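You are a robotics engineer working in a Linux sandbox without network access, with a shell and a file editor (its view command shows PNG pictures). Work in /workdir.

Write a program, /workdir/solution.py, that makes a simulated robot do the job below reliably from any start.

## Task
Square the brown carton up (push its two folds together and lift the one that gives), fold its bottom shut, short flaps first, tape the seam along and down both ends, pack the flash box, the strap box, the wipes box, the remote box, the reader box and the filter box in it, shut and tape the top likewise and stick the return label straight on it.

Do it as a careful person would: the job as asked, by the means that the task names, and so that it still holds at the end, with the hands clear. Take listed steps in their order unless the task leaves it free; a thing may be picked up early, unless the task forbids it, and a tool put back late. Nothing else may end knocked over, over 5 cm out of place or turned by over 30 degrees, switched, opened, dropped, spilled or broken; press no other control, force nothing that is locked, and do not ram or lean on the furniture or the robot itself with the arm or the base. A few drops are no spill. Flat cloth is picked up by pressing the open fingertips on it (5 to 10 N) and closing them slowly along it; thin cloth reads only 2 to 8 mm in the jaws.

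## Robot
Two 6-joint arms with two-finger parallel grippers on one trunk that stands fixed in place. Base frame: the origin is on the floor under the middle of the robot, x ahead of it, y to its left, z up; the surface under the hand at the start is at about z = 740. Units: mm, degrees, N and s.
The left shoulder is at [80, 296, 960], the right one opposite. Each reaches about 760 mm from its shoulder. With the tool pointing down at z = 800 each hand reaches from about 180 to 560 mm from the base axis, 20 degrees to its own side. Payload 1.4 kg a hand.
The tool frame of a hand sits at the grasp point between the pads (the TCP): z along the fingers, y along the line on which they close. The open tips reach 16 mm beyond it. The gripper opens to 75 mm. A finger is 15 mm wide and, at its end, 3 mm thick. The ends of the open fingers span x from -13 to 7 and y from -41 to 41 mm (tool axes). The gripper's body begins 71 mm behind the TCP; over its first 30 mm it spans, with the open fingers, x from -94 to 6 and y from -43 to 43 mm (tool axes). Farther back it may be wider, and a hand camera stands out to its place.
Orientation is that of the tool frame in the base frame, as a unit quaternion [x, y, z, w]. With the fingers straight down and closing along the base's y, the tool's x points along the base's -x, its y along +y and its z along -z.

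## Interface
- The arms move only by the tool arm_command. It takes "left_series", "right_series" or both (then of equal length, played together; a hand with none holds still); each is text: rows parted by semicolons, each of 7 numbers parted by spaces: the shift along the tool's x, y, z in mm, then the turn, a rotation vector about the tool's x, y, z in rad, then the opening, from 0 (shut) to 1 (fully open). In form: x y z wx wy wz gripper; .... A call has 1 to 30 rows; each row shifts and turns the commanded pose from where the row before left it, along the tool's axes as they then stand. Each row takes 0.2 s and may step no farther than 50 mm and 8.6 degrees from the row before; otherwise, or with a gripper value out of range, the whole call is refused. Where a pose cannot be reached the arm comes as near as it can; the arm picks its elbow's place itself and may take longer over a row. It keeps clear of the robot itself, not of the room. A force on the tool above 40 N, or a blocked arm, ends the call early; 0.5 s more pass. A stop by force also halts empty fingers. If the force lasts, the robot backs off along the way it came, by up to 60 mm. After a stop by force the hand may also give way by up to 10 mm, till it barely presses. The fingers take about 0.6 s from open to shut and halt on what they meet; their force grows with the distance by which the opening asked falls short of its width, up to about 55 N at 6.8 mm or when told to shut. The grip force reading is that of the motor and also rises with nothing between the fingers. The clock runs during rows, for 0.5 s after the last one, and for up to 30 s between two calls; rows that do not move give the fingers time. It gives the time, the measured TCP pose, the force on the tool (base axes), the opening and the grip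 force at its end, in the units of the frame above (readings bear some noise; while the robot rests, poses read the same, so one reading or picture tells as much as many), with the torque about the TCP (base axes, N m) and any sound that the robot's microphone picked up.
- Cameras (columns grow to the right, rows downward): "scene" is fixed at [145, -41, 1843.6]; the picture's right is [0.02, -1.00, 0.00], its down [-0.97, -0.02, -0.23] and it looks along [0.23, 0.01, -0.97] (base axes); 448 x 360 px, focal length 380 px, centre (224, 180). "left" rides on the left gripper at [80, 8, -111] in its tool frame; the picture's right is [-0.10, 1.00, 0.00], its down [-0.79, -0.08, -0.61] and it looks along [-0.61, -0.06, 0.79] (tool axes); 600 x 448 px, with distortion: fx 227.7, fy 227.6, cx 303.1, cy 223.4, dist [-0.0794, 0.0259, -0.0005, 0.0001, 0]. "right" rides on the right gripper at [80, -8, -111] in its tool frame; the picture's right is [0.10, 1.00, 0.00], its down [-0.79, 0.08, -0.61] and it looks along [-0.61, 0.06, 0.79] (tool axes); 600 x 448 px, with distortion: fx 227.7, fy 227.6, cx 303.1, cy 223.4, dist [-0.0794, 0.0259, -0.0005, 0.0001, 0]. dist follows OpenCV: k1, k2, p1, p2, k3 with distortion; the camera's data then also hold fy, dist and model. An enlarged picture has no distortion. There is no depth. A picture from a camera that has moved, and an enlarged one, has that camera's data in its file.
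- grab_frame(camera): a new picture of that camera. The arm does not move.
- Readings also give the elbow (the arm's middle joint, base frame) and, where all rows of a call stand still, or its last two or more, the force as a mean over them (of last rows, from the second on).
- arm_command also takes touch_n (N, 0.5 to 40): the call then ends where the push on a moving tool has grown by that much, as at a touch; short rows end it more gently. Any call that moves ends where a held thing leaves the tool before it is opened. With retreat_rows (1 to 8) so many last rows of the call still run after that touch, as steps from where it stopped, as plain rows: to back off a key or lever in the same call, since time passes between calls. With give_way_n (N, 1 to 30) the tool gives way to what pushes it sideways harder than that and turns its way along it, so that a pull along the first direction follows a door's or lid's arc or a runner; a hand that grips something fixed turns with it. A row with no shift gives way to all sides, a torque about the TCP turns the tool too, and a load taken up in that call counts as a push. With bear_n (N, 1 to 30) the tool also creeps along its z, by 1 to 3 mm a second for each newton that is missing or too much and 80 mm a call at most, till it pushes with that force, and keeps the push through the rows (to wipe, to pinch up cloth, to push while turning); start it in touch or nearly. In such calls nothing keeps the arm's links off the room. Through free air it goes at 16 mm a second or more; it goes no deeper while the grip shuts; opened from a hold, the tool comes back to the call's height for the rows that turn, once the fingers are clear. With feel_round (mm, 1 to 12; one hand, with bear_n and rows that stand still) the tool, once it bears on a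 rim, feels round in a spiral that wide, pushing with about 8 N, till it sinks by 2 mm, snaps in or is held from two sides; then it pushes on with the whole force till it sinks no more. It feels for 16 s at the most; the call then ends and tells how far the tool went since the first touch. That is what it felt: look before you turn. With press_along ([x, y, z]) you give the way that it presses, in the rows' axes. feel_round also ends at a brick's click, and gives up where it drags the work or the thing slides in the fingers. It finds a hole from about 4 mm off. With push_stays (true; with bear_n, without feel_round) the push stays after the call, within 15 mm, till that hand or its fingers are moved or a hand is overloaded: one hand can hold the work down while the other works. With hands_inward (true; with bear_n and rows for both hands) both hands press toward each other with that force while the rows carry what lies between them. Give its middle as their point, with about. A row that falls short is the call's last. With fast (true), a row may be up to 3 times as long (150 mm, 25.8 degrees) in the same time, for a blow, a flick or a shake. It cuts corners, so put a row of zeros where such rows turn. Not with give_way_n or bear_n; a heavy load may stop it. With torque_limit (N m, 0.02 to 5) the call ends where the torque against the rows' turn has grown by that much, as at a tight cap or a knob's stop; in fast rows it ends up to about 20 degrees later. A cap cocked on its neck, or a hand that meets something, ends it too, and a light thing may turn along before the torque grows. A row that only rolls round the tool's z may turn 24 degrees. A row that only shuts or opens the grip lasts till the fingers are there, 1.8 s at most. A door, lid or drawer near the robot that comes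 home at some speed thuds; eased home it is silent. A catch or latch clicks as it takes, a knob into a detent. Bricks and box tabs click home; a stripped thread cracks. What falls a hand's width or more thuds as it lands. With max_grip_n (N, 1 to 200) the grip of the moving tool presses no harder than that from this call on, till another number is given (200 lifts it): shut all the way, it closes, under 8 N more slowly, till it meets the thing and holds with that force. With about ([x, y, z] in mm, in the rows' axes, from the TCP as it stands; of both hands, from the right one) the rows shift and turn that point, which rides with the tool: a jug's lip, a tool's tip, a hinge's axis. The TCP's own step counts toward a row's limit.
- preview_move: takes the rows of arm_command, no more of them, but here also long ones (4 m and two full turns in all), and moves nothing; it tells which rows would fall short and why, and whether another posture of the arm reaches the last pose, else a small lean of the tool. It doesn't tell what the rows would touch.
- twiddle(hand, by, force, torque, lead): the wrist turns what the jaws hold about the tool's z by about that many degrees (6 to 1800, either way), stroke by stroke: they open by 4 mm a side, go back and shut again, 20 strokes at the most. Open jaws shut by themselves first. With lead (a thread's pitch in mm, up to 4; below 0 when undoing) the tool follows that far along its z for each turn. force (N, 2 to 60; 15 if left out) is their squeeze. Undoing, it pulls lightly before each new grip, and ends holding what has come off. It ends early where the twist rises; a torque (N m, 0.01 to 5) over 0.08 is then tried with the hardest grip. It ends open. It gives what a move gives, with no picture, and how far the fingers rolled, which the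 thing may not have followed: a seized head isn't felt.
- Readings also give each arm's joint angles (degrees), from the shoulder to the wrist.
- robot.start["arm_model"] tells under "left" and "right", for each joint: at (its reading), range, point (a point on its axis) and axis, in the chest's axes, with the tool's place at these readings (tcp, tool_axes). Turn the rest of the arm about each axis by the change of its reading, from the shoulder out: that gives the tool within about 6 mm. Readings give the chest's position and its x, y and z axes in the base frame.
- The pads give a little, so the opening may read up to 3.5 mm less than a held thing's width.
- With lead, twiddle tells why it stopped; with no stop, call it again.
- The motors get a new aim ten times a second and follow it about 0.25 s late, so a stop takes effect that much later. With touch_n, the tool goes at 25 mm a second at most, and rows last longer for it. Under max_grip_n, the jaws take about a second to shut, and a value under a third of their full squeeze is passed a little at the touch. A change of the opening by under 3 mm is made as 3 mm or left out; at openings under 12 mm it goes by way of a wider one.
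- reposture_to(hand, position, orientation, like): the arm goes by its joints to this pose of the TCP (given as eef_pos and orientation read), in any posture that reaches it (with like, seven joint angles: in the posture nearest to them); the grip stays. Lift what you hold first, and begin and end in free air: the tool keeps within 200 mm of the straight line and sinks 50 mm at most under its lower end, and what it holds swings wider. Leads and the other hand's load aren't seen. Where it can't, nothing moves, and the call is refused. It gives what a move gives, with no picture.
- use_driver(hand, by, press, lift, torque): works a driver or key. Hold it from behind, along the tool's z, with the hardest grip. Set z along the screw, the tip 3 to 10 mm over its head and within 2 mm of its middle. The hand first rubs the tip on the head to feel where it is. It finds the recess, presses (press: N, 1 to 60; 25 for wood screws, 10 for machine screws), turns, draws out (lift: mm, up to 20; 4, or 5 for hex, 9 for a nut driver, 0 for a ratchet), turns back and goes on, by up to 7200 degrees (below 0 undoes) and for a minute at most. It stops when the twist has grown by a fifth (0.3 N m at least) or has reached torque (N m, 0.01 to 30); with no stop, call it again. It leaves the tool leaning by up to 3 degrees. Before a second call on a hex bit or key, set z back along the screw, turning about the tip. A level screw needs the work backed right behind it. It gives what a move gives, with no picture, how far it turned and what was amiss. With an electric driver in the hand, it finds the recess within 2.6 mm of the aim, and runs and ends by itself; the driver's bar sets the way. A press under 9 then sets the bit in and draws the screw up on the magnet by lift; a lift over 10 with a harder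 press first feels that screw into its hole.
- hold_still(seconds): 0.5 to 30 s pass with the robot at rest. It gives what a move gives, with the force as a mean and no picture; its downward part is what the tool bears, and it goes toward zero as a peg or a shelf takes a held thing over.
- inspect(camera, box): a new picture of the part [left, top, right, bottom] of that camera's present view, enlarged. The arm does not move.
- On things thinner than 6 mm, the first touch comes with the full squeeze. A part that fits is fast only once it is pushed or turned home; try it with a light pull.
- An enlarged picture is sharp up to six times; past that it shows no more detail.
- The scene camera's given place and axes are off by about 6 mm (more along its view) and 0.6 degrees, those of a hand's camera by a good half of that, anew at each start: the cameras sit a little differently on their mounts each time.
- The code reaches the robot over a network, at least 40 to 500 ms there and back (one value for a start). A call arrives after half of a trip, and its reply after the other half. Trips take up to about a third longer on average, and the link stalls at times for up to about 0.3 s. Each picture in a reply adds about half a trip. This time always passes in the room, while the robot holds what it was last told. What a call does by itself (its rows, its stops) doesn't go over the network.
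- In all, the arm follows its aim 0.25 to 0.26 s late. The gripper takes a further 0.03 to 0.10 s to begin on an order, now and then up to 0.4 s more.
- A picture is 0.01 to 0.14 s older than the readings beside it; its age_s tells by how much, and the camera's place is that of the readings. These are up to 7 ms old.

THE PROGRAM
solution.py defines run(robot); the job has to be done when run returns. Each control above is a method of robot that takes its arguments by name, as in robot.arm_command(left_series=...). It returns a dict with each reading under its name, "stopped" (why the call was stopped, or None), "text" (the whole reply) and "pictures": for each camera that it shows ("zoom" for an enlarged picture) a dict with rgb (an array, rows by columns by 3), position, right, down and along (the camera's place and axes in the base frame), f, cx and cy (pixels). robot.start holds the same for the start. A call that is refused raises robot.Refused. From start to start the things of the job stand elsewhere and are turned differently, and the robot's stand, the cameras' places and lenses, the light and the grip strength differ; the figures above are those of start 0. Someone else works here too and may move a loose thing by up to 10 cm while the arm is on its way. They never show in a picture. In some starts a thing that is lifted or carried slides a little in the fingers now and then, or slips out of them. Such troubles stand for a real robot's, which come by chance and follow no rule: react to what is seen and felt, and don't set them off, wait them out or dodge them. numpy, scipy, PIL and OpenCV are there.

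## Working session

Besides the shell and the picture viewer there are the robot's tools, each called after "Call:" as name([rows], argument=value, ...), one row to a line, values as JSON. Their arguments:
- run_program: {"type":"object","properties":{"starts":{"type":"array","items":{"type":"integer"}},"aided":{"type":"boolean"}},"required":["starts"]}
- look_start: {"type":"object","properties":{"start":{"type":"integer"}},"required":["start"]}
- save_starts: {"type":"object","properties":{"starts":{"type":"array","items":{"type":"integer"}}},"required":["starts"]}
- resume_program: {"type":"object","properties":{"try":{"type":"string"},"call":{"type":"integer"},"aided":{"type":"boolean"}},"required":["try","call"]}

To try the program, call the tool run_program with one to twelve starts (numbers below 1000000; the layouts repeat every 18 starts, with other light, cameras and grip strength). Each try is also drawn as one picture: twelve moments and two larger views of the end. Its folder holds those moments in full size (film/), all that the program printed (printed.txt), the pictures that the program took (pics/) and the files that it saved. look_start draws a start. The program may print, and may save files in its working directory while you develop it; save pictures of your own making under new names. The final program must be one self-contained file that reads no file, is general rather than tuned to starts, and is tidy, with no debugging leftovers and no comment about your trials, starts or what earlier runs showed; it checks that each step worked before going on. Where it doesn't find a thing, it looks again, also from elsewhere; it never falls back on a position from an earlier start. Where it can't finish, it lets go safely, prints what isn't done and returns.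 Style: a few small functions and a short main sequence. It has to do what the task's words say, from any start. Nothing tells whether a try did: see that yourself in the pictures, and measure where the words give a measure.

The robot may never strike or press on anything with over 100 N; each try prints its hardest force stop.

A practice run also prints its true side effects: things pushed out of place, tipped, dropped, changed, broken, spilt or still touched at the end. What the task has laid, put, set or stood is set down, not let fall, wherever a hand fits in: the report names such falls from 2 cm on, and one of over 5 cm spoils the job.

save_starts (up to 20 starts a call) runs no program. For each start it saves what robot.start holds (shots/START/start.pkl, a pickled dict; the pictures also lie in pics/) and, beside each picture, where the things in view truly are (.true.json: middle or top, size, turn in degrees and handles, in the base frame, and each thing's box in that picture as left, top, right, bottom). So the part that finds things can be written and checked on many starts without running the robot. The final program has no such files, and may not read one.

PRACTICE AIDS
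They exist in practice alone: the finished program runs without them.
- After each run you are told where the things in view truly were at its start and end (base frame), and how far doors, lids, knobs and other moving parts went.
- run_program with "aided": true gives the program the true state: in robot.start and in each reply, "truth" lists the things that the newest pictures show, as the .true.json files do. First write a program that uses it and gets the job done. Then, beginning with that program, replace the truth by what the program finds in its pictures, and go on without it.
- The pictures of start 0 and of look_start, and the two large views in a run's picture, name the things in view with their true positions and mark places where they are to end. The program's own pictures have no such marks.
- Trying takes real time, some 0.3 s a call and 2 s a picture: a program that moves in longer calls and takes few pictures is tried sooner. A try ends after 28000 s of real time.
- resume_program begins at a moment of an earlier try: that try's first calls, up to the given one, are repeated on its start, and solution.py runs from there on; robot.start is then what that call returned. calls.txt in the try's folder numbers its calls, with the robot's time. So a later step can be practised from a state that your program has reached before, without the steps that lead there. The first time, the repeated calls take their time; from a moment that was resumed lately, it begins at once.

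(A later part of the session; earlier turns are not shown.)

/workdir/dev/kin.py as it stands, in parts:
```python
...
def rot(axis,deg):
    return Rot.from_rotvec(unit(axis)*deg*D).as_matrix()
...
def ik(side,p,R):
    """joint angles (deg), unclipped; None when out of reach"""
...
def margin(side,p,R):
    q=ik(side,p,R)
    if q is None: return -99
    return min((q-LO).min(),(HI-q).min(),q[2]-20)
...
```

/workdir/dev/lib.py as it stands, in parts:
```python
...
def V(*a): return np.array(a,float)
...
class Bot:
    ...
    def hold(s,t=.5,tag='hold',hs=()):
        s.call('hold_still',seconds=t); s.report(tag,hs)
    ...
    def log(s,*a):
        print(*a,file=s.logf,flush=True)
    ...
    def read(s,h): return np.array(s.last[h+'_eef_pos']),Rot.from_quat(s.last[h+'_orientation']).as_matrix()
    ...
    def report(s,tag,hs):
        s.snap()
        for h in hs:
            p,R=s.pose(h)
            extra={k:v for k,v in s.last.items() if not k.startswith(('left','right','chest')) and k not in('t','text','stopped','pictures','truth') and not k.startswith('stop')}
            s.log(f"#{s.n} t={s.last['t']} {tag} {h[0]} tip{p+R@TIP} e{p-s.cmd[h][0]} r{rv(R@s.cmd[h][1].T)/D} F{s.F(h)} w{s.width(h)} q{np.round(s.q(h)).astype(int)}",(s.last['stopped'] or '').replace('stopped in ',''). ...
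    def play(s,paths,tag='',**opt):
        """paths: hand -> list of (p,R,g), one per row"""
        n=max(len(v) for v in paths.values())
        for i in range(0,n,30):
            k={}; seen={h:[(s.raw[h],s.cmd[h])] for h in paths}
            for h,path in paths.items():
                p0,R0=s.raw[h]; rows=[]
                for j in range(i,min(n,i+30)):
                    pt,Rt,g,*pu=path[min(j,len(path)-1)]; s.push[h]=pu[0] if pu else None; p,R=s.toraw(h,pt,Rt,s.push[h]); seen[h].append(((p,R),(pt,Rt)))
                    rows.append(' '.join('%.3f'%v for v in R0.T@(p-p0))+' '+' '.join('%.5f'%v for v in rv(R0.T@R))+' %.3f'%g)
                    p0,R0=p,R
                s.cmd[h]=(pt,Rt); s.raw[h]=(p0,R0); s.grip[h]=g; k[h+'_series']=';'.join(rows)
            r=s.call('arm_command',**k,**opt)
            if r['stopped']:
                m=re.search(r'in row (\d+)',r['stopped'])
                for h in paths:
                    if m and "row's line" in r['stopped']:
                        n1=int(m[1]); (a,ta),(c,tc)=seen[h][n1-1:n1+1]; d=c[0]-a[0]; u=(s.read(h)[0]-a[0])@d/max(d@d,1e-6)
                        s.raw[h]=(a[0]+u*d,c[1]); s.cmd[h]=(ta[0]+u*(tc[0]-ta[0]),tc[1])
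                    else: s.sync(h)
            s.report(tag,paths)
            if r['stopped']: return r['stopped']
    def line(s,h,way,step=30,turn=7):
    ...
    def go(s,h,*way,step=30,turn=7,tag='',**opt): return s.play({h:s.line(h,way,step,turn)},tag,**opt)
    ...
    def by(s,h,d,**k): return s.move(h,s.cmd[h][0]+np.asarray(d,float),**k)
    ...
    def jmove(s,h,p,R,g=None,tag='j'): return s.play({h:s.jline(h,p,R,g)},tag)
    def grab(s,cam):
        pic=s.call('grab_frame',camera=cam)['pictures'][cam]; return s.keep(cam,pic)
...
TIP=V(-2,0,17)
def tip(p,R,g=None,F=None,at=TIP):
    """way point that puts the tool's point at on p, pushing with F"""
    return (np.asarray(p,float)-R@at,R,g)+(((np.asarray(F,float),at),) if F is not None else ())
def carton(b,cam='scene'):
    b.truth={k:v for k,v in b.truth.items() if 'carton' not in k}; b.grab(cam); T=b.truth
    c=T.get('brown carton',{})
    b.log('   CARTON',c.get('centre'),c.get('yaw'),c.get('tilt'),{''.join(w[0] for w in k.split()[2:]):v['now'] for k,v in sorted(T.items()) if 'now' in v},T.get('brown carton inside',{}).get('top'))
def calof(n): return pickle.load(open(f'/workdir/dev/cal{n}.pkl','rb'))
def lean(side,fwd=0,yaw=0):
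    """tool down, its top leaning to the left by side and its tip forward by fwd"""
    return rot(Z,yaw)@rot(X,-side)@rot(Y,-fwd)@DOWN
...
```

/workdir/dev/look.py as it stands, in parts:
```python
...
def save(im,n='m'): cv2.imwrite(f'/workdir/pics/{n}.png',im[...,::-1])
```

Call:
resume_program(try="018_start0", call=19, aided=true)

```text
start 0: the program ran to its end; ended at 43 s after 16 calls; force stops 0; side effects: rt carton back bottom is still touched; rt carton right bottom is still touched; picture: runs/019_start0/film.png
truly, at the start (base frame, mm): brown carton middle [400.0, 5.0, 742.0], turned -90.0 degrees; flash box middle [530.0, 314.0, 764.0], turned -90.0 degrees; brown carton inside top [355.0, 5.0, 818.0], turned -90.0 degrees; strap box middle [530.0, 224.0, 760.0], turned -90.0 degrees; wipes box middle [325.0, 314.0, 758.0], turned -90.0 degrees; remote box middle [317.0, 224.0, 757.0], turned -90.0 degrees; reader box middle [420.0, 224.0, 755.0], turned -90.0 degrees; filter box middle [425.0, 314.0, 754.0], turned -90.0 degrees; return label middle [474.0, -510.0, 815.0], turned -90.0 degrees; brown carton front bottom flap middle [311.0, 5.0, 742.0], turned to 0.0 degrees (shut 90.0, open 0.0); brown carton left bottom flap middle [315.0, 40.0, 748.0], turned to 0.0 degrees (shut 90.0, open 0.0); brown carton back bottom flap middle [311.0, -145.0, 751.0], turned to 0.0 degrees (shut 90.0, open 0.0); brown carton left wall middle [400.0, 40.0, 748.0], turned to 2.0 degrees (shut 90.0, open 0.0); brown carton back wall middle [400.0, -145.0, 751.0], turned to 178.0 degrees (shut 90.0, open 0.0); loan tray middle [425.0, 270.0, 746.0], turned -90.0 degrees; brown carton front top flap middle [489.0, 5.0, 742.0], turned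 to 0.0 degrees (shut 90.0, open 0.0)
truly, at the end (base frame, mm): brown carton middle [426.0, 2.0, 747.0], turned -91.0 degrees; flash box middle [530.0, 314.0, 764.0], turned -90.0 degrees; brown carton inside top [383.0, 1.0, 825.0], turned -91.0 degrees; strap box middle [530.0, 224.0, 760.0], turned -90.0 degrees; wipes box middle [325.0, 314.0, 758.0], turned -90.0 degrees; remote box middle [317.0, 224.0, 757.0], turned -90.0 degrees; reader box middle [420.0, 224.0, 755.0], turned -90.0 degrees; filter box middle [425.0, 314.0, 754.0], turned -90.0 degrees; return label middle [474.0, -510.0, 815.0], turned -90.0 degrees; brown carton left bottom flap middle [343.0, 54.0, 800.0], turned to 1.4 degrees (shut 90.0, open 0.0); brown carton right bottom flap middle [340.0, -171.0, 787.0], turned to -7.2 degrees (shut 90.0, open 0.0); brown carton right wall middle [424.0, -169.0, 788.0], turned to 38.1 degrees (shut 90.0, open 0.0); brown carton left wall middle [428.0, 53.0, 798.0], turned to 38.1 degrees (shut 90.0, open 0.0); brown carton back bottom flap middle [338.0, -117.0, 843.0], turned to -1.6 degrees (shut 90.0, open 0.0); brown carton front bottom flap middle [337.0, 4.0, 750.0], turned to 0.6 degrees (shut 90.0, open 0.0); brown carton back wall middle [427.0, -119.0, 839.0], turned to 141.9 degrees (shut 90.0, open 0.0)
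truly, parts that move: brown carton front bottom flap turns from 90 (shut) to 0 (open) degrees: 0 at the start, 0 to 0.6 on the way, 0.6 at the end; brown carton left bottom flap turns from 90 (shut) to 0 (open) degrees: 0 at the start, 0 to 4 on the way, 1.4 at the end; brown carton back bottom flap turns from 90 (shut) to 0 (open) degrees: 0 at the start, -1.6 to 0 on the way, -1.6 at the end; brown carton left wall turns from 90 (shut) to 0 (open) degrees: 2 at the start, 2 to 110.1 on the way, 38.1 at the end; brown carton back wall turns from 90 (shut) to 0 (open) degrees: 178 at the start, 69.9 to 178 on the way, 141.9 at the end; brown carton front top flap turns from 90 (shut) to 0 (open) degrees: 0 at the start, 0 to 0 on the way, 0 at the end; brown carton right wall turns from 90 (shut) to 0 (open) degrees: 3.9 at the start, 3.9 to 110.1 on the way, 38.1 at the end; brown carton right bottom flap turns from 90 (shut) to 0 (open) degrees: -0 at the start, -7.2 to -0 on the way, -7.2 at the end
```

```bash
cd /workdir; W=130 tools/l
```

```text
/workdir/runs/019_start0
resumed from /workdir/runs/018_start0/state.pk 19
#20 t=30.6 r tip[363.4 -74.7 897.1] e[-4.8 1.6 -1.8] r[0.5 1.1 1.5] F[-1.2 -1.2 0.9] w0.0 q[20 -1 140 -3 64 45] 
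 CARTON [414.0, 6.0, 743.0] -93.0 1 {'bbf': 0.0, 'bw': 79.3, 'fbf': 0.6, 'lbf': 2.1, 'lw': 100.7, 'rbf': -0.0, 'rw': 100.7} [370.0
#22 t=32.3 r tip[363.9 -51.7 889.] e[-4.3 -0.5 -3.1] r[0.2 1.2 1.1] F[-1.8 -2.5 3.4] w0.0 q[24 2 139 -7 68 48] 
 CARTON [417.0, 4.0, 744.0] -91.0 1 {'bbf': 0.0, 'bw': 69.9, 'fbf': 0.6, 'lbf': 4.0, 'lw': 110.1, 'rbf': 0.0, 'rw': 110.1} [373.0,
#24 t=33.7 r tip[370.8 -54.1 891.3] e[2.2 -2.7 -0.9] r[-0.2 0.1 -0.] F[0.1 -2. -0.6] w0.0 q[24 2 139 -7 69 48] 
 CARTON [420.0, 7.0, 743.0] -90.0 1 {'bbf': 0.0, 'bw': 71.8, 'fbf': 0.6, 'lbf': 3.6, 'lw': 108.2, 'rbf': 0.0, 'rw': 108.2} [377.0,
#26 t=35.5 r tip[372.1 -91.7 897.3] e[3.4 -1.9 -3.2] r[-0.7 0.2 -0.1] F[0. 0.4 0.2] w0.0 q[17 -1 140 -2 65 43] 
 CARTON [422.0, 7.0, 742.0] -89.0 0 {'bbf': 0.0, 'bw': 86.7, 'fbf': 0.6, 'lbf': 1.7, 'lw': 93.3, 'rbf': -1.1, 'rw': 93.3} [378.0, 
#28 t=37.3 r tip[371.3 -129.7 896.6] e[2.7 -0.9 -2.3] r[-0.6 0.3 -0.1] F[0.7 -0.2 -0.2] w0.0 q[10 -3 141 1 59 36] 
 CARTON [421.0, 7.0, 743.0] -89.0 1 {'bbf': 0.0, 'bw': 101.7, 'fbf': 0.6, 'lbf': 1.6, 'lw': 78.3, 'rbf': -2.8, 'rw': 78.3} [376.0,
#30 t=39.1 r tip[370.2 -165.6 886.3] e[1.5 0.5 -0.9] r[-0.1 -0.1 -0.] F[-0.9 -0.5 -0.2] w0.0 q[2 -2 143 2 54 29] 
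 CARTON [420.0, 3.0, 743.0] -90.0 1 {'bbf': -0.0, 'bw': 114.7, 'fbf': 0.6, 'lbf': 1.5, 'lw': 65.3, 'rbf': -4.5, 'rw': 65.3} [376.0
#32 t=40.9 r tip[369.5 -198.9 867.1] e[0.8 0.2 0.8] r[0.1 -0.1 0.2] F[0. 1.6 -0.2] w0.0 q[-6 2 143 2 50 21] 
 CARTON [420.0, -1.0, 742.0] -90.0 0 {'bbf': -1.1, 'bw': 127.0, 'fbf': 0.6, 'lbf': 1.5, 'lw': 53.0, 'rbf': -5.4, 'rw': 53.0} [376.
#34 t=42.6 r tip[371.6 -224.7 839.3] e[2.9 0.8 1.8] r[0.6 -0.3 0.1] F[-0.2 -1.4 1.5] w0.0 q[-12 9 144 -1 46 15] 
 CARTON [426.0, 2.0, 747.0] -91.0 2 {'bbf': -1.6, 'bw': 141.9, 'fbf': 0.6, 'lbf': 1.4, 'lw': 38.1, 'rbf': -7.2, 'rw': 38.1} [383.0
```

```bash
cd /workdir/dev; cat > exp.py <<'E'
from calib import *
def run(robot):
    b=Bot(robot); x=368
    RL,RR=lean(42,10),lean(-42,28)
    C=b.cmd['right'][0]+RR@TIP
    b.go('right',tip(C+V(0,20,-10),RR,0,V(0,2,-3)),step=10); carton(b)
    b.hold(15); carton(b)
    b.go('right',tip(C+V(0,-30,70),RR),tip(C+V(0,-200,90),RR),step=40); carton(b); b.hold(5); carton(b)
E
```

```text
(no output)
```

Call:
resume_program(try="019_start0", call=22, aided=true)

```text
start 0: the program ran to its end; ended at 59 s after 8 calls; force stops 0; side effects: rt carton back bottom is still touched; rt carton right bottom is still touched; picture: runs/020_start0/film.png
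truly, at the start (base frame, mm): brown carton middle [400.0, 5.0, 742.0], turned -90.0 degrees; flash box middle [530.0, 314.0, 764.0], turned -90.0 degrees; brown carton inside top [355.0, 5.0, 818.0], turned -90.0 degrees; strap box middle [530.0, 224.0, 760.0], turned -90.0 degrees; wipes box middle [325.0, 314.0, 758.0], turned -90.0 degrees; remote box middle [317.0, 224.0, 757.0], turned -90.0 degrees; reader box middle [420.0, 224.0, 755.0], turned -90.0 degrees; filter box middle [425.0, 314.0, 754.0], turned -90.0 degrees; return label middle [474.0, -510.0, 815.0], turned -90.0 degrees; brown carton front bottom flap middle [311.0, 5.0, 742.0], turned to 0.0 degrees (shut 90.0, open 0.0); brown carton left bottom flap middle [315.0, 40.0, 748.0], turned to 0.0 degrees (shut 90.0, open 0.0); brown carton back bottom flap middle [311.0, -145.0, 751.0], turned to 0.0 degrees (shut 90.0, open 0.0); brown carton left wall middle [400.0, 40.0, 748.0], turned to 2.0 degrees (shut 90.0, open 0.0); brown carton back wall middle [400.0, -145.0, 751.0], turned to 178.0 degrees (shut 90.0, open 0.0); loan tray middle [425.0, 270.0, 746.0], turned -90.0 degrees; brown carton front top flap middle [489.0, 5.0, 742.0], turned to 0.0 degrees (shut 90.0, open 0.0)
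truly, at the end (base frame, mm): brown carton middle [421.0, -181.0, 784.0], turned -91.0 degrees; flash box middle [530.0, 314.0, 764.0], turned -90.0 degrees; brown carton inside top [377.0, -151.0, 855.0], turned -91.0 degrees; strap box middle [530.0, 224.0, 760.0], turned -90.0 degrees; wipes box middle [325.0, 314.0, 758.0], turned -90.0 degrees; remote box middle [317.0, 224.0, 757.0], turned -90.0 degrees; reader box middle [420.0, 224.0, 755.0], turned -90.0 degrees; filter box middle [425.0, 314.0, 754.0], turned -90.0 degrees; return label middle [474.0, -510.0, 815.0], turned -90.0 degrees; brown carton right bottom flap middle [334.0, -271.0, 902.0], turned to -2.5 degrees (shut 90.0, open 0.0); brown carton right wall middle [419.0, -272.0, 901.0], turned to 77.2 degrees (shut 90.0, open 0.0); brown carton back bottom flap middle [333.0, -152.0, 937.0], turned to -2.9 degrees (shut 90.0, open 0.0); brown carton back wall middle [422.0, -155.0, 935.0], turned to 102.8 degrees (shut 90.0, open 0.0); loan tray middle [425.0, 270.0, 746.0], turned -90.0 degrees; brown carton right top flap middle [504.0, -274.0, 901.0], turned to -0.0 degrees (shut 90.0, open 0.0); brown carton back top flap middle [511.0, -158.0, 935.0], turned to 0.0 degrees (shut 90.0, open 0.0)
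truly, parts that move: brown carton front bottom flap turns from 90 (shut) to 0 (open) degrees: 0 at the start, 0 to 0.6 on the way, 0.6 at the end; brown carton left bottom flap turns from 90 (shut) to 0 (open) degrees: 0 at the start, 0 to 4 on the way, 1.4 at the end; brown carton back bottom flap turns from 90 (shut) to 0 (open) degrees: 0 at the start, -2.9 to 0 on the way, -2.9 at the end; brown carton left wall turns from 90 (shut) to 0 (open) degrees: 2 at the start, 2 to 126.1 on the way, 126.1 at the end; brown carton back wall turns from 90 (shut) to 0 (open) degrees: 178 at the start, 53.9 to 178 on the way, 102.8 at the end; brown carton front top flap turns from 90 (shut) to 0 (open) degrees: 0 at the start, 0 to 0 on the way, 0 at the end; brown carton right bottom flap turns from 90 (shut) to 0 (open) degrees: -0 at the start, -2.5 to 0.1 on the way, -2.5 at the end; brown carton right wall turns from 90 (shut) to 0 (open) degrees: 90.9 at the start, 77.2 to 126.1 on the way, 77.2 at the end
```

```bash
cd /workdir; W=130 tools/l
```

```text
/workdir/runs/020_start0
resumed from /workdir/runs/019_start0/state.pk 22
#23 t=33.6 r tip[362.9 -37.7 872.8] e[-5.4 -6.2 -8.9] r[-1.1 2.1 0.2] F[-1.1 -3.8 2.3] w0.0 q[28 6 139 -10 72 51] 
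 CARTON [418.0, -14.0, 749.0] -91.0 4 {'bbf': 0.0, 'bw': 54.2, 'fbf': 0.6, 'lbf': 2.2, 'lw': 125.8, 'rbf': 0.1, 'rw': 125.8} None
 CARTON [418.0, -14.0, 749.0] -91.0 4 {'bbf': 0.0, 'bw': 53.9, 'fbf': 0.6, 'lbf': 2.2, 'lw': 126.1, 'rbf': 0.1, 'rw': 126.1} None
#27 t=52.2 r tip[366.9 -253.5 978.1] e[-1.7 -1.9 -3.9] r[-0.8 0.9 -0.2] F[-0.6 1.5 -1.8] w0.0 q[-17 -6 121 43 46 8] 
 CARTON [421.0, -181.0, 783.0] -92.0 22 {'bbf': -2.9, 'btf': 0.0, 'bw': 102.8, 'lbf': 1.4, 'rbf': -2.5, 'rtf': -0.0, 'rw': 77.2} N
 CARTON [421.0, -181.0, 784.0] -91.0 22 {'bbf': -2.9, 'btf': 0.0, 'bw': 102.8, 'lbf': 1.4, 'rbf': -2.5, 'rtf': -0.0, 'rw': 77.2} N
```

```bash
cd /workdir; cat > tools/fe <<'E'
#!/usr/bin/env python3
"""the two large end views of the last run -> pics/m.png"""
import glob,sys
from PIL import Image
d=sorted(glob.glob('/workdir/runs/*'))[-1] if len(sys.argv)<2 else glob.glob(f'/workdir/runs/{sys.argv[1]}*')[0]
i=Image.open(d+'/film.png'); i.crop((0,600,1280,1000)).save('/workdir/pics/m.png')
E
chmod +x tools/fe; tools/fe
```

```text
(no output)
```

View /workdir/pics/m.png

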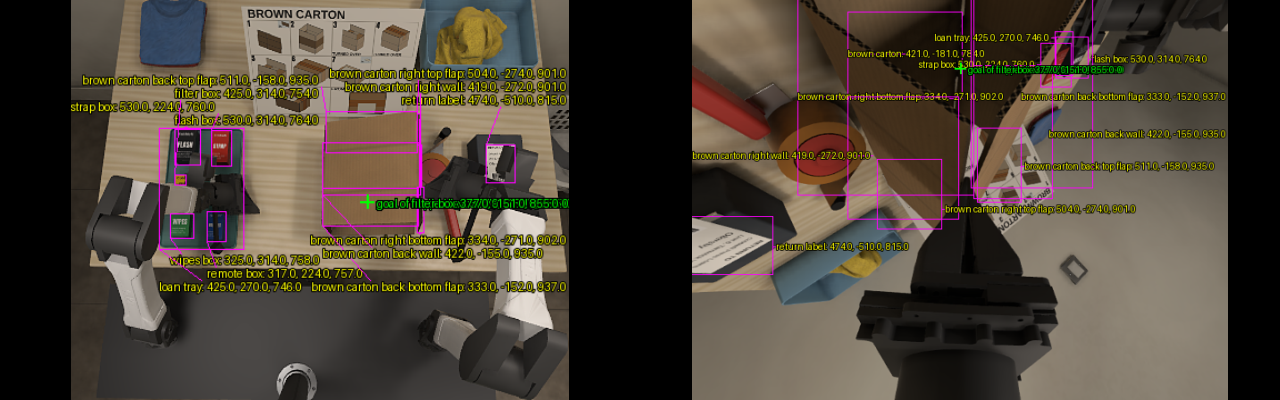

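```bash
cd /workdir/dev; python3 - <<'E'
from lib import *
for sg in(1,-1):
  for pitch,p in((90,V(352,-120,832)),(60,V(380,-120,930)),(30,V(440,-100,960)),(0,V(505,-90,923))):
    R=lean(0,pitch)@rot(Z,90*sg); print(sg,pitch,ik('right',p,R))
E
```

```text
1 90 [  47.3   76.3  158.4 -144.7  137.3   90. ]
1 60 [ 37.7 -11.  154.8 -17.7 122.  111.2]
1 30 [ 27.7   7.6 108.   37.3 103.5 114.5]
1 0 [ 20.5  51.1  44.   84.8  90.  110.5]
-1 90 [  60.7   64.8  146.5 -121.3  150.7  -90. ]
-1 60 [ 51.8   3.4 139.7 -10.  132.9 -57.5]
-1 30 [ 39.4  18.7  93.8  43.4 108.5 -54.6]
-1 0 None
```

```bash
cd /workdir/dev; python3 - <<'E'
s=open('lib.py').read()
s=s.replace("""c.get('tilt'),{''.join(w[0] for w in k.split()[2:]):v['now'] for k,v in sorted(T.items()) if 'now' in v},T.get('brown carton inside',{}).get('top'))""","""c.get('tilt'),' '.join(''.join(w[0] for w in k.split()[2:])+'=%.0f'%v['now'] for k,v in sorted(T.items()) if 'now' in v))""")
open('lib.py','w').write(s)
E
cat > exp.py <<'E'
from calib import *
def run(robot):
    b=Bot(robot)
    b.by('left',V(0,40,60)); b.jmove('left',V(330,250,1000),lean(0,20))
    R=lambda p:lean(0,p)@rot(Z,-90)
    G=V(313,-115,863.5)
    b.jmove('right',G+V(-50,0,90),R(50),1)
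    b.go('right',(G+V(-55,0,-25),R(55)),(G+V(0,0,-25),R(55)),(G,R(55),.5),(G,R(55),0),(G,R(55),0),(G,R(55),0),step=15); carton(b); b.grab('right')
    # carton frame: x along tube, hinge at origin; far edge E
    def pose(E,tilt,bend):
        Rc=rot(Y,tilt); H=E+Rc@V(-178,0,91); Rt=R(90-tilt-bend); return H-55*Rt[:,2],Rt
    b.go('right',pose(V(500,-105,760),25,35),pose(V(440,-90,765),60,30),step=20); carton(b)
    b.go('right',pose(V(390,-90,740),60,25),step=10); carton(b)
    b.go('right',*[pose(V(390,-90,740),t,min(25,90-t)) for t in(70,80,90)],step=10); carton(b)
    b.log({k[13:]:v['centre'] for k,v in b.truth.items() if 'carton' in k})
E
```

```text
(no output)
```

Call:
resume_program(try="018_start0", call=25, aided=true)

```text
start 0: the program crashed; ended at 51 s after 6 calls; force stops 0; side effects: rt carton back bottom is still touched; picture: runs/021_start0/film.png
truly, at the start (base frame, mm): brown carton middle [400.0, 5.0, 742.0], turned -90.0 degrees; flash box middle [530.0, 314.0, 764.0], turned -90.0 degrees; brown carton inside top [355.0, 5.0, 818.0], turned -90.0 degrees; strap box middle [530.0, 224.0, 760.0], turned -90.0 degrees; wipes box middle [325.0, 314.0, 758.0], turned -90.0 degrees; remote box middle [317.0, 224.0, 757.0], turned -90.0 degrees; reader box middle [420.0, 224.0, 755.0], turned -90.0 degrees; filter box middle [425.0, 314.0, 754.0], turned -90.0 degrees; return label middle [474.0, -510.0, 815.0], turned -90.0 degrees; brown carton front bottom flap middle [311.0, 5.0, 742.0], turned to 0.0 degrees (shut 90.0, open 0.0); brown carton left bottom flap middle [315.0, 40.0, 748.0], turned to 0.0 degrees (shut 90.0, open 0.0); brown carton back bottom flap middle [311.0, -145.0, 751.0], turned to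 0.0 degrees (shut 90.0, open 0.0); brown carton left wall middle [400.0, 40.0, 748.0], turned to 2.0 degrees (shut 90.0, open 0.0); brown carton back wall middle [400.0, -145.0, 751.0], turned to 178.0 degrees (shut 90.0, open 0.0); loan tray middle [425.0, 270.0, 746.0], turned -90.0 degrees; brown carton front top flap middle [489.0, 5.0, 742.0], turned to 0.0 degrees (shut 90.0, open 0.0)
truly, at the end (base frame, mm): brown carton middle [407.0, 26.0, 775.0], turned -92.0 degrees; flash box middle [530.0, 314.0, 764.0], turned -90.0 degrees; brown carton inside top [387.0, 26.0, 862.0], turned -92.0 degrees; strap box middle [530.0, 224.0, 760.0], turned -90.0 degrees; wipes box middle [325.0, 314.0, 758.0], turned -90.0 degrees; remote box middle [317.0, 224.0, 757.0], turned -90.0 degrees; reader box middle [420.0, 224.0, 755.0], turned -90.0 degrees; filter box middle [425.0, 314.0, 754.0], turned -90.0 degrees; return label middle [474.0, -510.0, 815.0], turned -90.0 degrees; brown carton back bottom flap middle [333.0, -117.0, 848.0], turned to -15.3 degrees (shut 90.0, open 0.0); brown carton right bottom flap middle [325.0, -155.0, 817.0], turned to -0.0 degrees (shut 90.0, open 0.0); brown carton back wall middle [413.0, -120.0, 813.0], turned to 166.5 degrees (shut 90.0, open 0.0); brown carton right wall middle [406.0, -158.0, 792.0], turned to 13.5 degrees (shut 90.0, open 0.0); brown carton front bottom flap middle [322.0, 29.0, 801.0], turned to 0.4 degrees (shut 90.0, open 0.0); brown carton left bottom flap middle [333.0, 66.0, 820.0], turned to 0.5 degrees (shut 90.0, open 0.0); brown carton back top flap middle [498.0, -123.0, 787.0], turned to -0.2 degrees (shut 90.0, open 0.0)
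truly, parts that move: brown carton front bottom flap turns from 90 (shut) to 0 (open) degrees: 0 at the start, 0 to 0.6 on the way, 0.4 at the end; brown carton left bottom flap turns from 90 (shut) to 0 (open) degrees: 0 at the start, 0 to 2.1 on the way, 0.5 at the end; brown carton back bottom flap turns from 90 (shut) to 0 (open) degrees: 0 at the start, -15.3 to 0 on the way, -15.3 at the end; brown carton left wall turns from 90 (shut) to 0 (open) degrees: 2 at the start, 2 to 90.9 on the way, 34.8 at the end; brown carton back wall turns from 90 (shut) to 0 (open) degrees: 178 at the start, 89.1 to 178 on the way, 166.5 at the end; brown carton front top flap turns from 90 (shut) to 0 (open) degrees: 0 at the start, 0 to 0 on the way, 0 at the end; brown carton right bottom flap turns from 90 (shut) to 0 (open) degrees: -0 at the start, -0 to -0 on the way, -0 at the end; brown carton right wall turns from 90 (shut) to 0 (open) degrees: 90.9 at the start, 13.5 to 90.9 on the way, 13.5 at the end
Traceback (most recent call last):
  File "solution.py", line 3, in run
    def run(robot): exp.run(robot)
                    ~~~~~~~^^^^^^^
  File "/workdir/dev/exp.py", line 12, in run
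    b.go('right',pose(V(500,-105,760),25,35),pose(V(440,-90,765),60,30),step=20); carton(b)
    ~~~~^^^^^^^^^^^^^^^^^^^^^^^^^^^^^^^^^^^^^^^^^^^^^^^^^^^^^^^^^^^^^^^^^^^^^^^^
  File "/workdir/dev/lib.py", line 106, in go
    def go(s,h,*way,step=30,turn=7,tag='',**opt): return s.play({h:s.line(h,way,step,turn)},tag,**opt)
                                                         ~~~~~~^^^^^^^^^^^^^^^^^^^^^^^^^^^^^^^^^^^^^^^
  File "/workdir/dev/lib.py", line 82, in play
    pt,Rt,g,*pu=path[min(j,len(path)-1)]; s.push[h]=pu[0] if pu else None; p,R=s.toraw(h,pt,Rt,s.push[h]); seen[h].append(((p,R),(pt,Rt)))
                                                                               ~~~~~~~^^^^^^^^^^^^^^^^^^^
  File "/workdir/dev/lib.py", line 59, in toraw
    raise RuntimeError(f'OUT OF REACH {h} {p}')
RuntimeError: OUT OF REACH right [ 429.8  -90.  1019.7]
```

```bash
cd /workdir; W=330 tools/l;  tools/pm.py -c 3 -s .9
```

```text
/workdir/runs/021_start0
resumed from /workdir/runs/018_start0/state.pk 25
#26 t=37.9 l tip[364.6 157.9 806.1] e[-2.4 -2.8 -2.7] r[-0. 0.7 -0.3] F[-0.3 -1. 0.2] w0.0 q[3 25 127 13 49 17] 
#27 t=40.8 j l tip[336.8 250. 982.6] e[-0.8 0.1 -2.1] r[-0.4 0.4 -0.1] F[0.4 -1.1 -0.2] w0.0 q[11 -8 109 60 93 14] 
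#28 t=45.3 j r tip[277.8 -113.5 941.3] e[1.8 -0.5 -1.2] r[-0.1 0.3 -0.2] F[-0.1 1. 0.2] w74.5 q[70 -10 137 31 135 -24] 
#29 t=50.0 r tip[329.3 -117.1 855.3] e[2.1 -3.9 1.3] r[-0.2 -1.3 -1.] F[-0.1 0. 1.] w2.7 q[62 10 150 -14 137 -38] 
 CARTON [407.0, 26.0, 775.0] -92.0 17 bbf=-15 btf=-0 bw=166 fbf=0 lbf=0 rbf=-0 rw=14
/workdir/runs/021_start0 (866, 324) 2
```

View /workdir/pics/m.png

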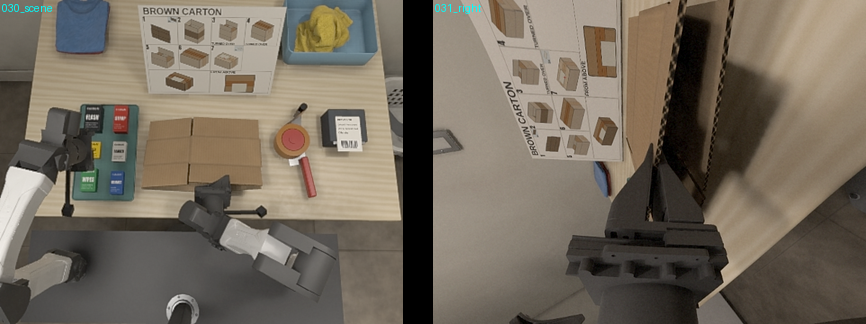

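```bash
cd /workdir/dev; cat > scan.py <<'E'
from lib import *
def gunpose(c,az,s,z,al,phi,gf=35):
    F=rot(Z,az)@X; f=F*np.cos(al*D)-Z*np.sin(al*D); u=F*np.sin(al*D)+Z*np.cos(al*D); n=np.cross(f,u)
    G=np.column_stack([f,u,n]); r=V(*c,0)+F*s+Z*z
    return r+G@V(gf-238.5,33.5,0),G@lean(0,phi)
PATH=[(125,-55,85),(122,0,85),(105,12,75),(0,12,55),(-105,12,35),(-122,0,30),(-122,-60,30),(-135,-70,55)]
if __name__=='__main__':
  for phi in(0,25,45):
    for az in(-110,-90,-70,-50,-30,-10,10):
      row=''
      for x in(380,440,500):
        for y in(-200,-100,0,100,200):
          m=min(margin('right',*gunpose((x,y),az,s,top+z,al,phi)) for top in(919,845) for s,z,al in PATH)
          row+='%4d'%m if m>-5 else '   .'
        row+=' |'
      print('%3d %4d'%(phi,az),row)
E
python3 scan.py
```

```text
  0 -110    .   .   .   .   . |   .   .   .   .   . |   .   .   .   .   . |
  0  -90    .   .   .   .   . |   .   .   .   .   . |   .   .   .   .   . |
  0  -70    .   .   .   .   . |   .   .   .   .   . |   .   .   .   .   . |
  0  -50    .   .   .   .   . |   .   .   .   .   . |   .   .   .   .   . |
  0  -30    .   .   .   .   . |   .   .   .   .   . |   .   .   .   .   . |
  0  -10    .   .   .   .   . |   .   .   .   .   . |   .   .   .   .   . |
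  0   10    .   .   .   .   . |   .   .   .   .   . |   .   .   .   .   . |
 25 -110    .   .   .   .   . |   .   .   .   .   . |   .   .   .   .   . |
 25  -90    .   .   .   .   . |   .   .   .   .   . |   .   .   .   .   . |
 25  -70    .   .   .   .   . |   .   .   .   .   . |   .   .   .   .   . |
 25  -50    .   .   .   .   . |   .   .   .   .   . |   .   .   .   .   . |
 25  -30    .   .   .   .   . |   .   .   .   .   . |   .   .   .   .   . |
 25  -10    .   .   .   .   . |   .   .   .   .   . |   .   .   .   .   . |
 25   10    .   .   .   .   . |   .   .   .   .   . |   .   .   .   .   . |
 45 -110    .   .   .   .   . |   .   .   .   .   . |   .   .   .   .   . |
 45  -90    .   .   .   .   . |   .   .   .   .   . |   .   .   .   .   . |
 45  -70    .   .   .   .   . |   .   .   .   .   . |   .   .   .   .   . |
 45  -50    .   .   .   .   . |   .   .   .   .   . |   .   .   .   .   . |
 45  -30    .   .   .   .   . |   .   .   .   .   . |   .   .   .   .   . |
 45  -10    .   .   .   .   . |   .   .   .   .   . |   .   .   .   .   . |
 45   10    .   .   .   .   . |   .   .   .   .   . |   .   .   .   .   . |
```

```bash
cd /workdir/dev; python3 - <<'E'
from scan import *
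for phi,az,c in((0,-90,(440,-100)),(45,-90,(440,-100)),(45,-45,(440,-100)),(45,0,(440,-100))):
    print(phi,az,c)
    for top in(919,845):
        for s,z,al in PATH[::3]+PATH[6:7]:
            p,R=gunpose(c,az,s,top+z,al,phi); print('  ',top,s,al,p.round(),R[:,2].round(1),ik('right',p,R))
E
```

```text
0 -90 (440, -100)
   919 125 85 [ 440. -241. 1070.] [1. 0. 0.] [ 14.6  -6.9 161.7 -64.8 104.6 175. ]
   919 0 55 [ 440.  -11. 1117.] [1. 0. 0.] [ 51.    7.9 129.7 -47.6 141.  145. ]
   919 -122 30 [440. 181. 990.] [1. 0. 0.] [ 64.3  50.5  92.8 -53.2 154.3 120. ]
   919 -122 30 [440. 181. 990.] [1. 0. 0.] [ 64.3  50.5  92.8 -53.2 154.3 120. ]
   845 125 85 [ 440. -241.  996.] [1. 0. 0.] [ 14.6  23.  165.4 -98.4 104.6 175. ]
   845 0 55 [ 440.  -11. 1043.] [1. 0. 0.] [ 51.   20.5 135.8 -66.3 141.  145. ]
   845 -122 30 [440. 181. 916.] [1. 0. 0.] [ 64.3  61.9  90.9 -62.8 154.3 120. ]
   845 -122 30 [440. 181. 916.] [1. 0. 0.] [ 64.3  61.9  90.9 -62.8 154.3 120. ]
45 -90 (440, -100)
   919 125 85 [ 440. -241. 1070.] [ 0.7 -0.1 -0.7] [  16.1  -18.1  122.1   32.8  104.8 -171.8]
   919 0 55 [ 440.  -11. 1117.] [ 0.7 -0.4 -0.6] [  55.7   32.8   52.7   88.3  144.4 -142.4]
   919 -122 30 [440. 181. 990.] [ 0.7 -0.6 -0.4] None
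   919 -122 30 [440. 181. 990.] [ 0.7 -0.6 -0.4] None
   845 125 85 [ 440. -241.  996.] [ 0.7 -0.1 -0.7] [  16.1  -15.2  137.2   14.8  104.8 -171.8]
   845 0 55 [ 440.  -11. 1043.] [ 0.7 -0.4 -0.6] [  55.7   29.5   74.8   69.4  144.4 -142.4]
   845 -122 30 [440. 181. 916.] [ 0.7 -0.6 -0.4] None
   845 -122 30 [440. 181. 916.] [ 0.7 -0.6 -0.4] None
45 -45 (440, -100)
   919 125 85 [ 539. -199. 1070.] [ 0.5  0.5 -0.7] [  0.1  11.3  93.5  37.5  62.9 142.4]
   919 0 55 [ 377.  -37. 1117.] [ 0.8  0.2 -0.6] [ 47.6 -14.5 113.8  30.8 115.9 155.5]
   919 -122 30 [241.  99. 990.] [ 0.9  0.1 -0.4] [  86.2   16.7  113.    30.4  157.9 -179.1]
   919 -122 30 [241.  99. 990.] [ 0.9  0.1 -0.4] [  86.2   16.7  113.    30.4  157.9 -179.1]
   845 125 85 [ 539. -199.  996.] [ 0.5  0.5 -0.7] [  0.1  13.9 107.4  21.   62.9 142.4]
   845 0 55 [ 377.  -37. 1043.] [ 0.8  0.2 -0.6] [ 47.6 -13.3 129.8  13.6 115.9 155.5]
   845 -122 30 [241.  99. 916.] [ 0.9  0.1 -0.4] [  86.2   25.9  119.9   14.3  157.9 -179.1]
   845 -122 30 [241.  99. 916.] [ 0.9  0.1 -0.4] [  86.2   25.9  119.9   14.3  157.9 -179.1]
45 0 (440, -100)
   919 125 85 [ 581. -100. 1070.] [ 0.1  0.7 -0.7] None
   919 0 55 [ 351. -100. 1117.] [ 0.4  0.7 -0.6] [ 12.  -16.5 113.7  39.5  52.6 102.4]
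   919 -122 30 [ 159. -100.  990.] [ 0.6  0.7 -0.4] [ 65.4 -89.9 170.4  31.  105.2 118.1]
   919 -122 30 [ 159. -100.  990.] [ 0.6  0.7 -0.4] [ 65.4 -89.9 170.4  31.  105.2 118.1]
   845 125 85 [ 581. -100.  996.] [ 0.1  0.7 -0.7] None
   845 0 55 [ 351. -100. 1043.] [ 0.4  0.7 -0.6] [ 12.  -15.9 130.2  22.5  52.6 102.4]
   845 -122 30 [ 159. -100.  916.] [ 0.6  0.7 -0.4] [  65.4 -120.2  184.9   46.8  105.2  118.1]
   845 -122 30 [ 159. -100.  916.] [ 0.6  0.7 -0.4] [  65.4 -120.2  184.9   46.8  105.2  118.1]
```

```bash
cd /workdir/dev; cat > scan.py <<'E'
from lib import *
def gunpose(c,az,s,z,al,phi,gf=35,flip=180):
    F=rot(Z,az)@X; f=F*np.cos(al*D)-Z*np.sin(al*D); u=F*np.sin(al*D)+Z*np.cos(al*D); n=np.cross(f,u)
    G=np.column_stack([f,u,n]); r=V(*c,0)+F*s+Z*z
    return r+G@V(gf-238.5,33.5,0),G@lean(0,phi)@rot(Z,flip)
PATH=[(125,-55,85),(122,0,85),(105,12,75),(0,12,55),(-105,12,35),(-122,0,30),(-122,-60,30),(-135,-70,55)]
if __name__=='__main__':
  for flip,phis,azs in((180,(0,20,40),(-110,-90,-70,-50,-30,-10)),(0,(45,55),(-10,5,20,35,50))):
   for phi in phis:
    for az in azs:
      row=''
      for x in(380,440,500):
        for y in(-200,-100,0,100,200):
          m=min(margin('right',*gunpose((x,y),az,s,top+z,al,phi,50,flip)) for top in(919,845) for s,z,al in PATH)
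          row+='%4d'%m if m>-9 else '   .'
        row+=' |'
      if any(c.isdigit() for c in row): print(flip,'%3d %4d'%(phi,az),row)
E
python3 scan.py
```

```text
180   0 -110   -3   .   .   .   . |   4   .   .   .   . |  14   .   .   .   . |
180   0  -90    1   2   .   .   . |  12  13   .   .   . |  22  22   .   .   . |
180   0  -70    3  11  17   .   . |   5  21  23   .   . |   9  24  26   .   . |
180   0  -50    .   1  18  25   . |   .   2  18  30   . |   .   4  20  36   . |
180   0  -30    .   .  -1  15  33 |   .   .  -1  15  33 |   .   .   0  16  22 |
180   0  -10    .   .   .  -5  11 |   .   .   .  -4   . |   .   .   .   .   . |
180  20  -90    8   .   .   .   . |  12   .   .   .   . |  16   .   .   .   . |
180  20  -70   13  12   .   .   . |  20  17   .   .   . |  27  23   .   .   . |
180  20  -50   19  20  20   .   . |  21  28  27   .   . |  23  36  33   .   . |
180  20  -30    0  16  32  34  30 |  -4  18  30  40   0 |  -2  15  25   .   . |
180  20  -10    .   .  11  24   . |   .   .  -3   .   . |   .   .   .   .   . |
180  40  -70   -8   .   .   .   . |  15   .   .   .   . |  19   .   .   .   . |
180  40  -50   16  16   .   .   . |  20  19   .   .   . |   3  16   .   .   . |
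180  40  -30   14  19  21  11   . |   .   5   .   .   . |   .   .   .   .   . |
```

```bash
cd /workdir/dev; python3 - <<'E'
from lib import *
# tool in the flap plane turned by beta about the closing axis
def tool(tilt,bend,beta,yaw=0): return rot(Z,yaw)@lean(0,90-tilt-bend)@rot(Z,-90)@rot(Y,beta)
for beta in(30,-30):
  for name,p,R in(('grasp',V(313,-115,855),tool(0,25,beta)),('mid',V(380,-100,970),tool(50,15,beta)),('end',V(480,-90,971),tool(90,0,beta)),('end',V(470,0,971),tool(90,0,beta,40))):
    print(beta,name,R[:,2].round(2),ik('right',p,R))
E
```

```text
30 grasp [ 0.8 -0.5 -0.4] [ 65.1  40.1 110.9  47.5 157.3   6.8]
30 mid [ 0.4 -0.5 -0.8] [ 50.1  37.5  70.   83.3 127.  -29.5]
30 end [-0.  -0.5 -0.9] None
30 end [ 0.3 -0.4 -0.9] None
-30 grasp [ 0.8  0.5 -0.4] [ 53.8  21.3 174.9 -83.3 109.7 -68.8]
-30 mid [ 0.4  0.5 -0.8] [ 31.8  -4.  117.6  30.2  76.6 -60.6]
-30 end [ 0.   0.5 -0.9] [ 21.4  39.5  53.9  74.7  62.3 -65.6]
-30 end [-0.3  0.4 -0.9] None
```

```bash
cd /workdir/dev; cat > exp.py <<'E'
from calib import *
def tool(tilt,bend,yaw=0): return rot(Z,yaw)@lean(0,90-tilt-bend)@rot(Z,-90)@rot(Y,-22)
def parts(b): b.log('   ',{''.join(w[0] for w in k.split()[2:]):V(*v['centre']) for k,v in b.truth.items() if k.endswith('wall')})
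def run(robot):
    b=Bot(robot)
    b.by('left',V(0,40,60)); b.jmove('left',V(330,250,1000),lean(0,20))
    G=V(312,-115,856); R=tool(0,30)
    b.jmove('right',G+V(-50,0,90),R,1)
    b.go('right',(G+V(-50,0,-15),R),(G+V(0,0,-15),R),(G+10*Z,R,.5),(G+20*Z,R,0),(G+25*Z,R,0),(G+30*Z,R,0),step=15); carton(b)
    b.go('right',(V(330,-110,960),tool(30,20)),(V(400,-90,1000),tool(60,10)),step=20); carton(b); parts(b)
    b.go('right',(V(460,-70,995),tool(90,0)),step=20); carton(b); parts(b)
    b.go('right',(V(460,-70,972),tool(90,0)),step=5); carton(b); parts(b)
E
```

```text
(no output)
```

Call:
resume_program(try="018_start0", call=25, aided=true)

```text
start 0: the program ran to its end; ended at 54 s after 11 calls; force stops 0; side effects: none; picture: runs/022_start0/film.png
truly, at the start (base frame, mm): brown carton middle [400.0, 5.0, 742.0], turned -90.0 degrees; flash box middle [530.0, 314.0, 764.0], turned -90.0 degrees; brown carton inside top [355.0, 5.0, 818.0], turned -90.0 degrees; strap box middle [530.0, 224.0, 760.0], turned -90.0 degrees; wipes box middle [325.0, 314.0, 758.0], turned -90.0 degrees; remote box middle [317.0, 224.0, 757.0], turned -90.0 degrees; reader box middle [420.0, 224.0, 755.0], turned -90.0 degrees; filter box middle [425.0, 314.0, 754.0], turned -90.0 degrees; return label middle [474.0, -510.0, 815.0], turned -90.0 degrees; brown carton front bottom flap middle [311.0, 5.0, 742.0], turned to 0.0 degrees (shut 90.0, open 0.0); brown carton left bottom flap middle [315.0, 40.0, 748.0], turned to 0.0 degrees (shut 90.0, open 0.0); brown carton back bottom flap middle [311.0, -145.0, 751.0], turned to 0.0 degrees (shut 90.0, open 0.0); brown carton left wall middle [400.0, 40.0, 748.0], turned to 2.0 degrees (shut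 90.0, open 0.0); brown carton back wall middle [400.0, -145.0, 751.0], turned to 178.0 degrees (shut 90.0, open 0.0); loan tray middle [425.0, 270.0, 746.0], turned -90.0 degrees; brown carton front top flap middle [489.0, 5.0, 742.0], turned to 0.0 degrees (shut 90.0, open 0.0)
truly, at the end (base frame, mm): flash box middle [530.0, 314.0, 764.0], turned -90.0 degrees; brown carton inside top [369.0, 6.0, 818.0], turned -92.0 degrees; strap box middle [530.0, 224.0, 760.0], turned -90.0 degrees; wipes box middle [325.0, 314.0, 758.0], turned -90.0 degrees; remote box middle [317.0, 224.0, 757.0], turned -90.0 degrees; reader box middle [420.0, 224.0, 755.0], turned -90.0 degrees; filter box middle [425.0, 314.0, 754.0], turned -90.0 degrees; return label middle [474.0, -510.0, 815.0], turned -90.0 degrees; brown carton back wall middle [409.0, -119.0, 831.0], turned to 145.2 degrees (shut 90.0, open 0.0); brown carton back bottom flap middle [320.0, -116.0, 831.0], turned to 0.0 degrees (shut 90.0, open 0.0); brown carton back top flap middle [498.0, -122.0, 831.0], turned to 0.0 degrees (shut 90.0, open 0.0); brown carton left wall middle [415.0, 54.0, 788.0], turned to 34.8 degrees (shut 90.0, open 0.0); brown carton right bottom flap middle [322.0, -165.0, 785.0], turned to -0.0 degrees (shut 90.0, open 0.0); brown carton left bottom flap middle [330.0, 56.0, 787.0], turned to 1.3 degrees (shut 90.0, open 0.0); brown carton left top flap middle [500.0, 51.0, 788.0], turned to 0.0 degrees (shut 90.0, open 0.0); brown carton front bottom flap middle [324.0, 7.0, 742.0], turned to 0.6 degrees (shut 90.0, open 0.0)
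truly, parts that move: brown carton front bottom flap turns from 90 (shut) to 0 (open) degrees: 0 at the start, 0 to 0.6 on the way, 0.6 at the end; brown carton left bottom flap turns from 90 (shut) to 0 (open) degrees: 0 at the start, 0 to 1.3 on the way, 1.3 at the end; brown carton back bottom flap turns from 90 (shut) to 0 (open) degrees: 0 at the start, 0 to 0 on the way, 0 at the end; brown carton left wall turns from 90 (shut) to 0 (open) degrees: 2 at the start, 2 to 34.9 on the way, 34.8 at the end; brown carton back wall turns from 90 (shut) to 0 (open) degrees: 178 at the start, 145.1 to 178 on the way, 145.2 at the end; brown carton front top flap turns from 90 (shut) to 0 (open) degrees: 0 at the start, 0 to 0 on the way, 0 at the end; brown carton right bottom flap turns from 90 (shut) to 0 (open) degrees: -0 at the start, -0 to -0 on the way, -0 at the end; brown carton right wall turns from 90 (shut) to 0 (open) degrees: 34.9 at the start, 34.8 to 34.9 on the way, 34.8 at the end
```

```bash
cd /workdir; W=230 tools/l;  tools/pm.py -c 4 -s .8
```

```text
/workdir/runs/022_start0
resumed from /workdir/runs/018_start0/state.pk 25
#26 t=38.0 l tip[364. 158.6 805.9] e[-3. -2.2 -2.9] r[0. 0.8 0.1] F[-0.6 -1. -1.] w0.0 q[3 25 128 13 49 17] 
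#27 t=40.9 j l tip[336.2 249.3 983.1] e[-1.3 -0.7 -1.6] r[-0.2 0.5 -0.1] F[-1.1 -0.6 -0.8] w0.0 q[12 -8 109 60 94 14] 
#28 t=45.6 j r tip[276.2 -107. 937.5] e[1.3 -0.3 -1.] r[-0.1 0.2 0.1] F[1.2 1.2 -0.3] w74.5 q[70 -31 164 -6 128 -48] 
CLIPPED right [70.5 5.4 174.7 -53.9 128.7 -47.8]
CLIPPED right [70.5 14.8 175.1 -63.8 128.7 -47.8]
CLIPPED right [66.6 16.1 174.4 -66.2 125.5 -50.7]
#29 t=47.4 r tip[276.4 -105.8 874.9] e[-48.6 1. -3.6] r[-0.1 0.1 0.1] F[0.2 0.6 0.6] w74.5 q[70 -9 173 -37 128 -48] 
 CARTON None None None bbf=0 btf=0 bw=145 fbf=1 lbf=1 lw=35 rbf=-0 rw=35
#31 t=50.2 r tip[358.7 -82. 978.9] e[-46.4 -0.2 -7.] r[-0.2 -0. 0.2] F[-0.8 -0.6 -0.7] w0.0 q[38 -3 110 44 84 -50] 
 CARTON None None None bbf=0 btf=0 bw=145 lbf=1 lw=35 rbf=-0 rtf=-0 rw=35
 {'bw': array([409., -119., 831.]), 'rw': array([407., -168., 785.]), 'lw': array([415., 54., 788.])}
#33 t=52.0 r tip[411. -63.3 975.8] e[-49. -1.5 -4.2] r[-0.2 -0. 0.] F[-2.7 -0.9 -0.9] w0.0 q[30 26 70 72 70 -54] 
 CARTON None None None bbf=0 btf=0 bw=145 lbf=1 lw=35 rbf=-0 rtf=-0 rw=35
 {'bw': array([409., -119., 831.]), 'rw': array([407., -168., 785.]), 'lw': array([415., 54., 788.])}
#35 t=54.0 r tip[412.1 -63.5 952.9] e[-47.9 -1.6 -4.1] r[-0.3 -0. 0.] F[1.8 1.6 0.5] w0.0 q[30 26 76 67 70 -54] 
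 CARTON None None None bbf=0 btf=0 bw=145 lbf=1 lw=35 rbf=-0 rtf=-0 rw=35
 {'bw': array([409., -119., 831.]), 'rw': array([407., -168., 785.]), 'lw': array([415., 54., 788.])}
/workdir/runs/022_start0 (1432, 288) 4
```

View /workdir/pics/m.png

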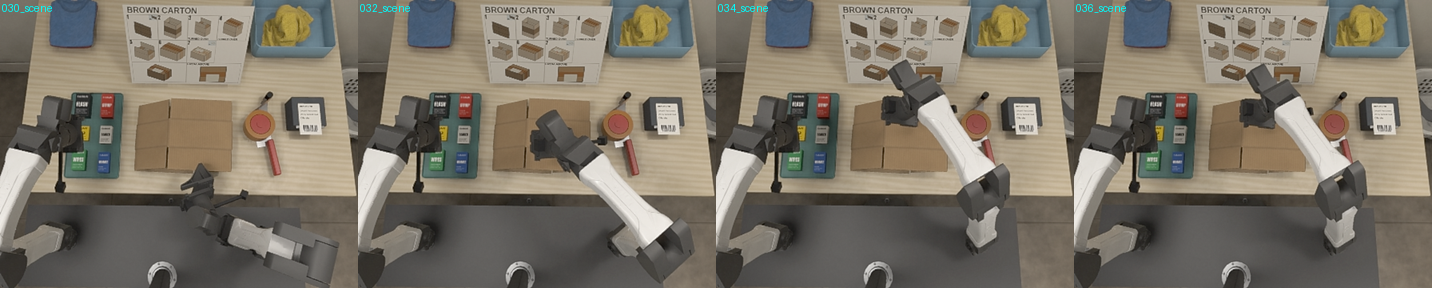

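```bash
cd /workdir/dev; python3 - <<'E'
s=open('lib.py').read()
s=s.replace("""            s.report(tag,paths)
            if r['stopped']: return""","""            known=set(s.mem.setdefault('keys',list(r)))
            for k in set(r)-known-{'truth','pictures'}:
                if not k.startswith('stop'): s.log('KEY',k,r[k])
            if 'short' in r['text'] or 'reach' in r['text']: s.log('TEXT',r['text'][:300])
            s.report(tag,paths)
            if r['stopped']: return""")
open('lib.py','w').write(s)
E
python3 - <<'E'
from lib import *
def tool(tilt,bend,beta,yaw=0): return rot(Z,yaw)@lean(0,90-tilt-bend)@rot(Z,-90)@rot(Y,beta)
for beta in(-10,-20):
  for name,p,R in(('pre',V(262,-60,841),tool(0,30,beta)),('grasp',V(312,-60,841),tool(0,30,beta)),('mid',V(380,-60,1000),tool(60,10,beta)),('end',V(450,-70,990),tool(90,0,beta))):
    print(beta,name,R[:,2].round(2),ik('right',p,R))
E
```

```text
-10 pre [ 0.8  0.2 -0.5] [ 78.1  17.9 148.4 -21.4 143.  -35.6]
-10 grasp [ 0.8  0.2 -0.5] [ 67.9  20.8 147.3 -32.5 136.4 -47.8]
-10 mid [ 0.3  0.2 -0.9] [ 44.2  14.5  86.1  58.1  96.3 -48.7]
-10 end [ 0.   0.2 -1. ] [ 32.1  51.6  26.1  97.   81.5 -57.5]
-20 pre [ 0.8  0.3 -0.5] [ 76.6  15.8 158.5 -42.3 135.4 -46.2]
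-20 grasp [ 0.8  0.3 -0.5] [ 65.2  19.3 156.  -49.5 126.5 -55.6]
-20 mid [ 0.3  0.3 -0.9] [ 40.6   8.2  94.4  49.5  87.1 -52.2]
-20 end [ 0.   0.3 -0.9] [ 28.8  40.3  46.7  83.1  72.6 -59.7]
```

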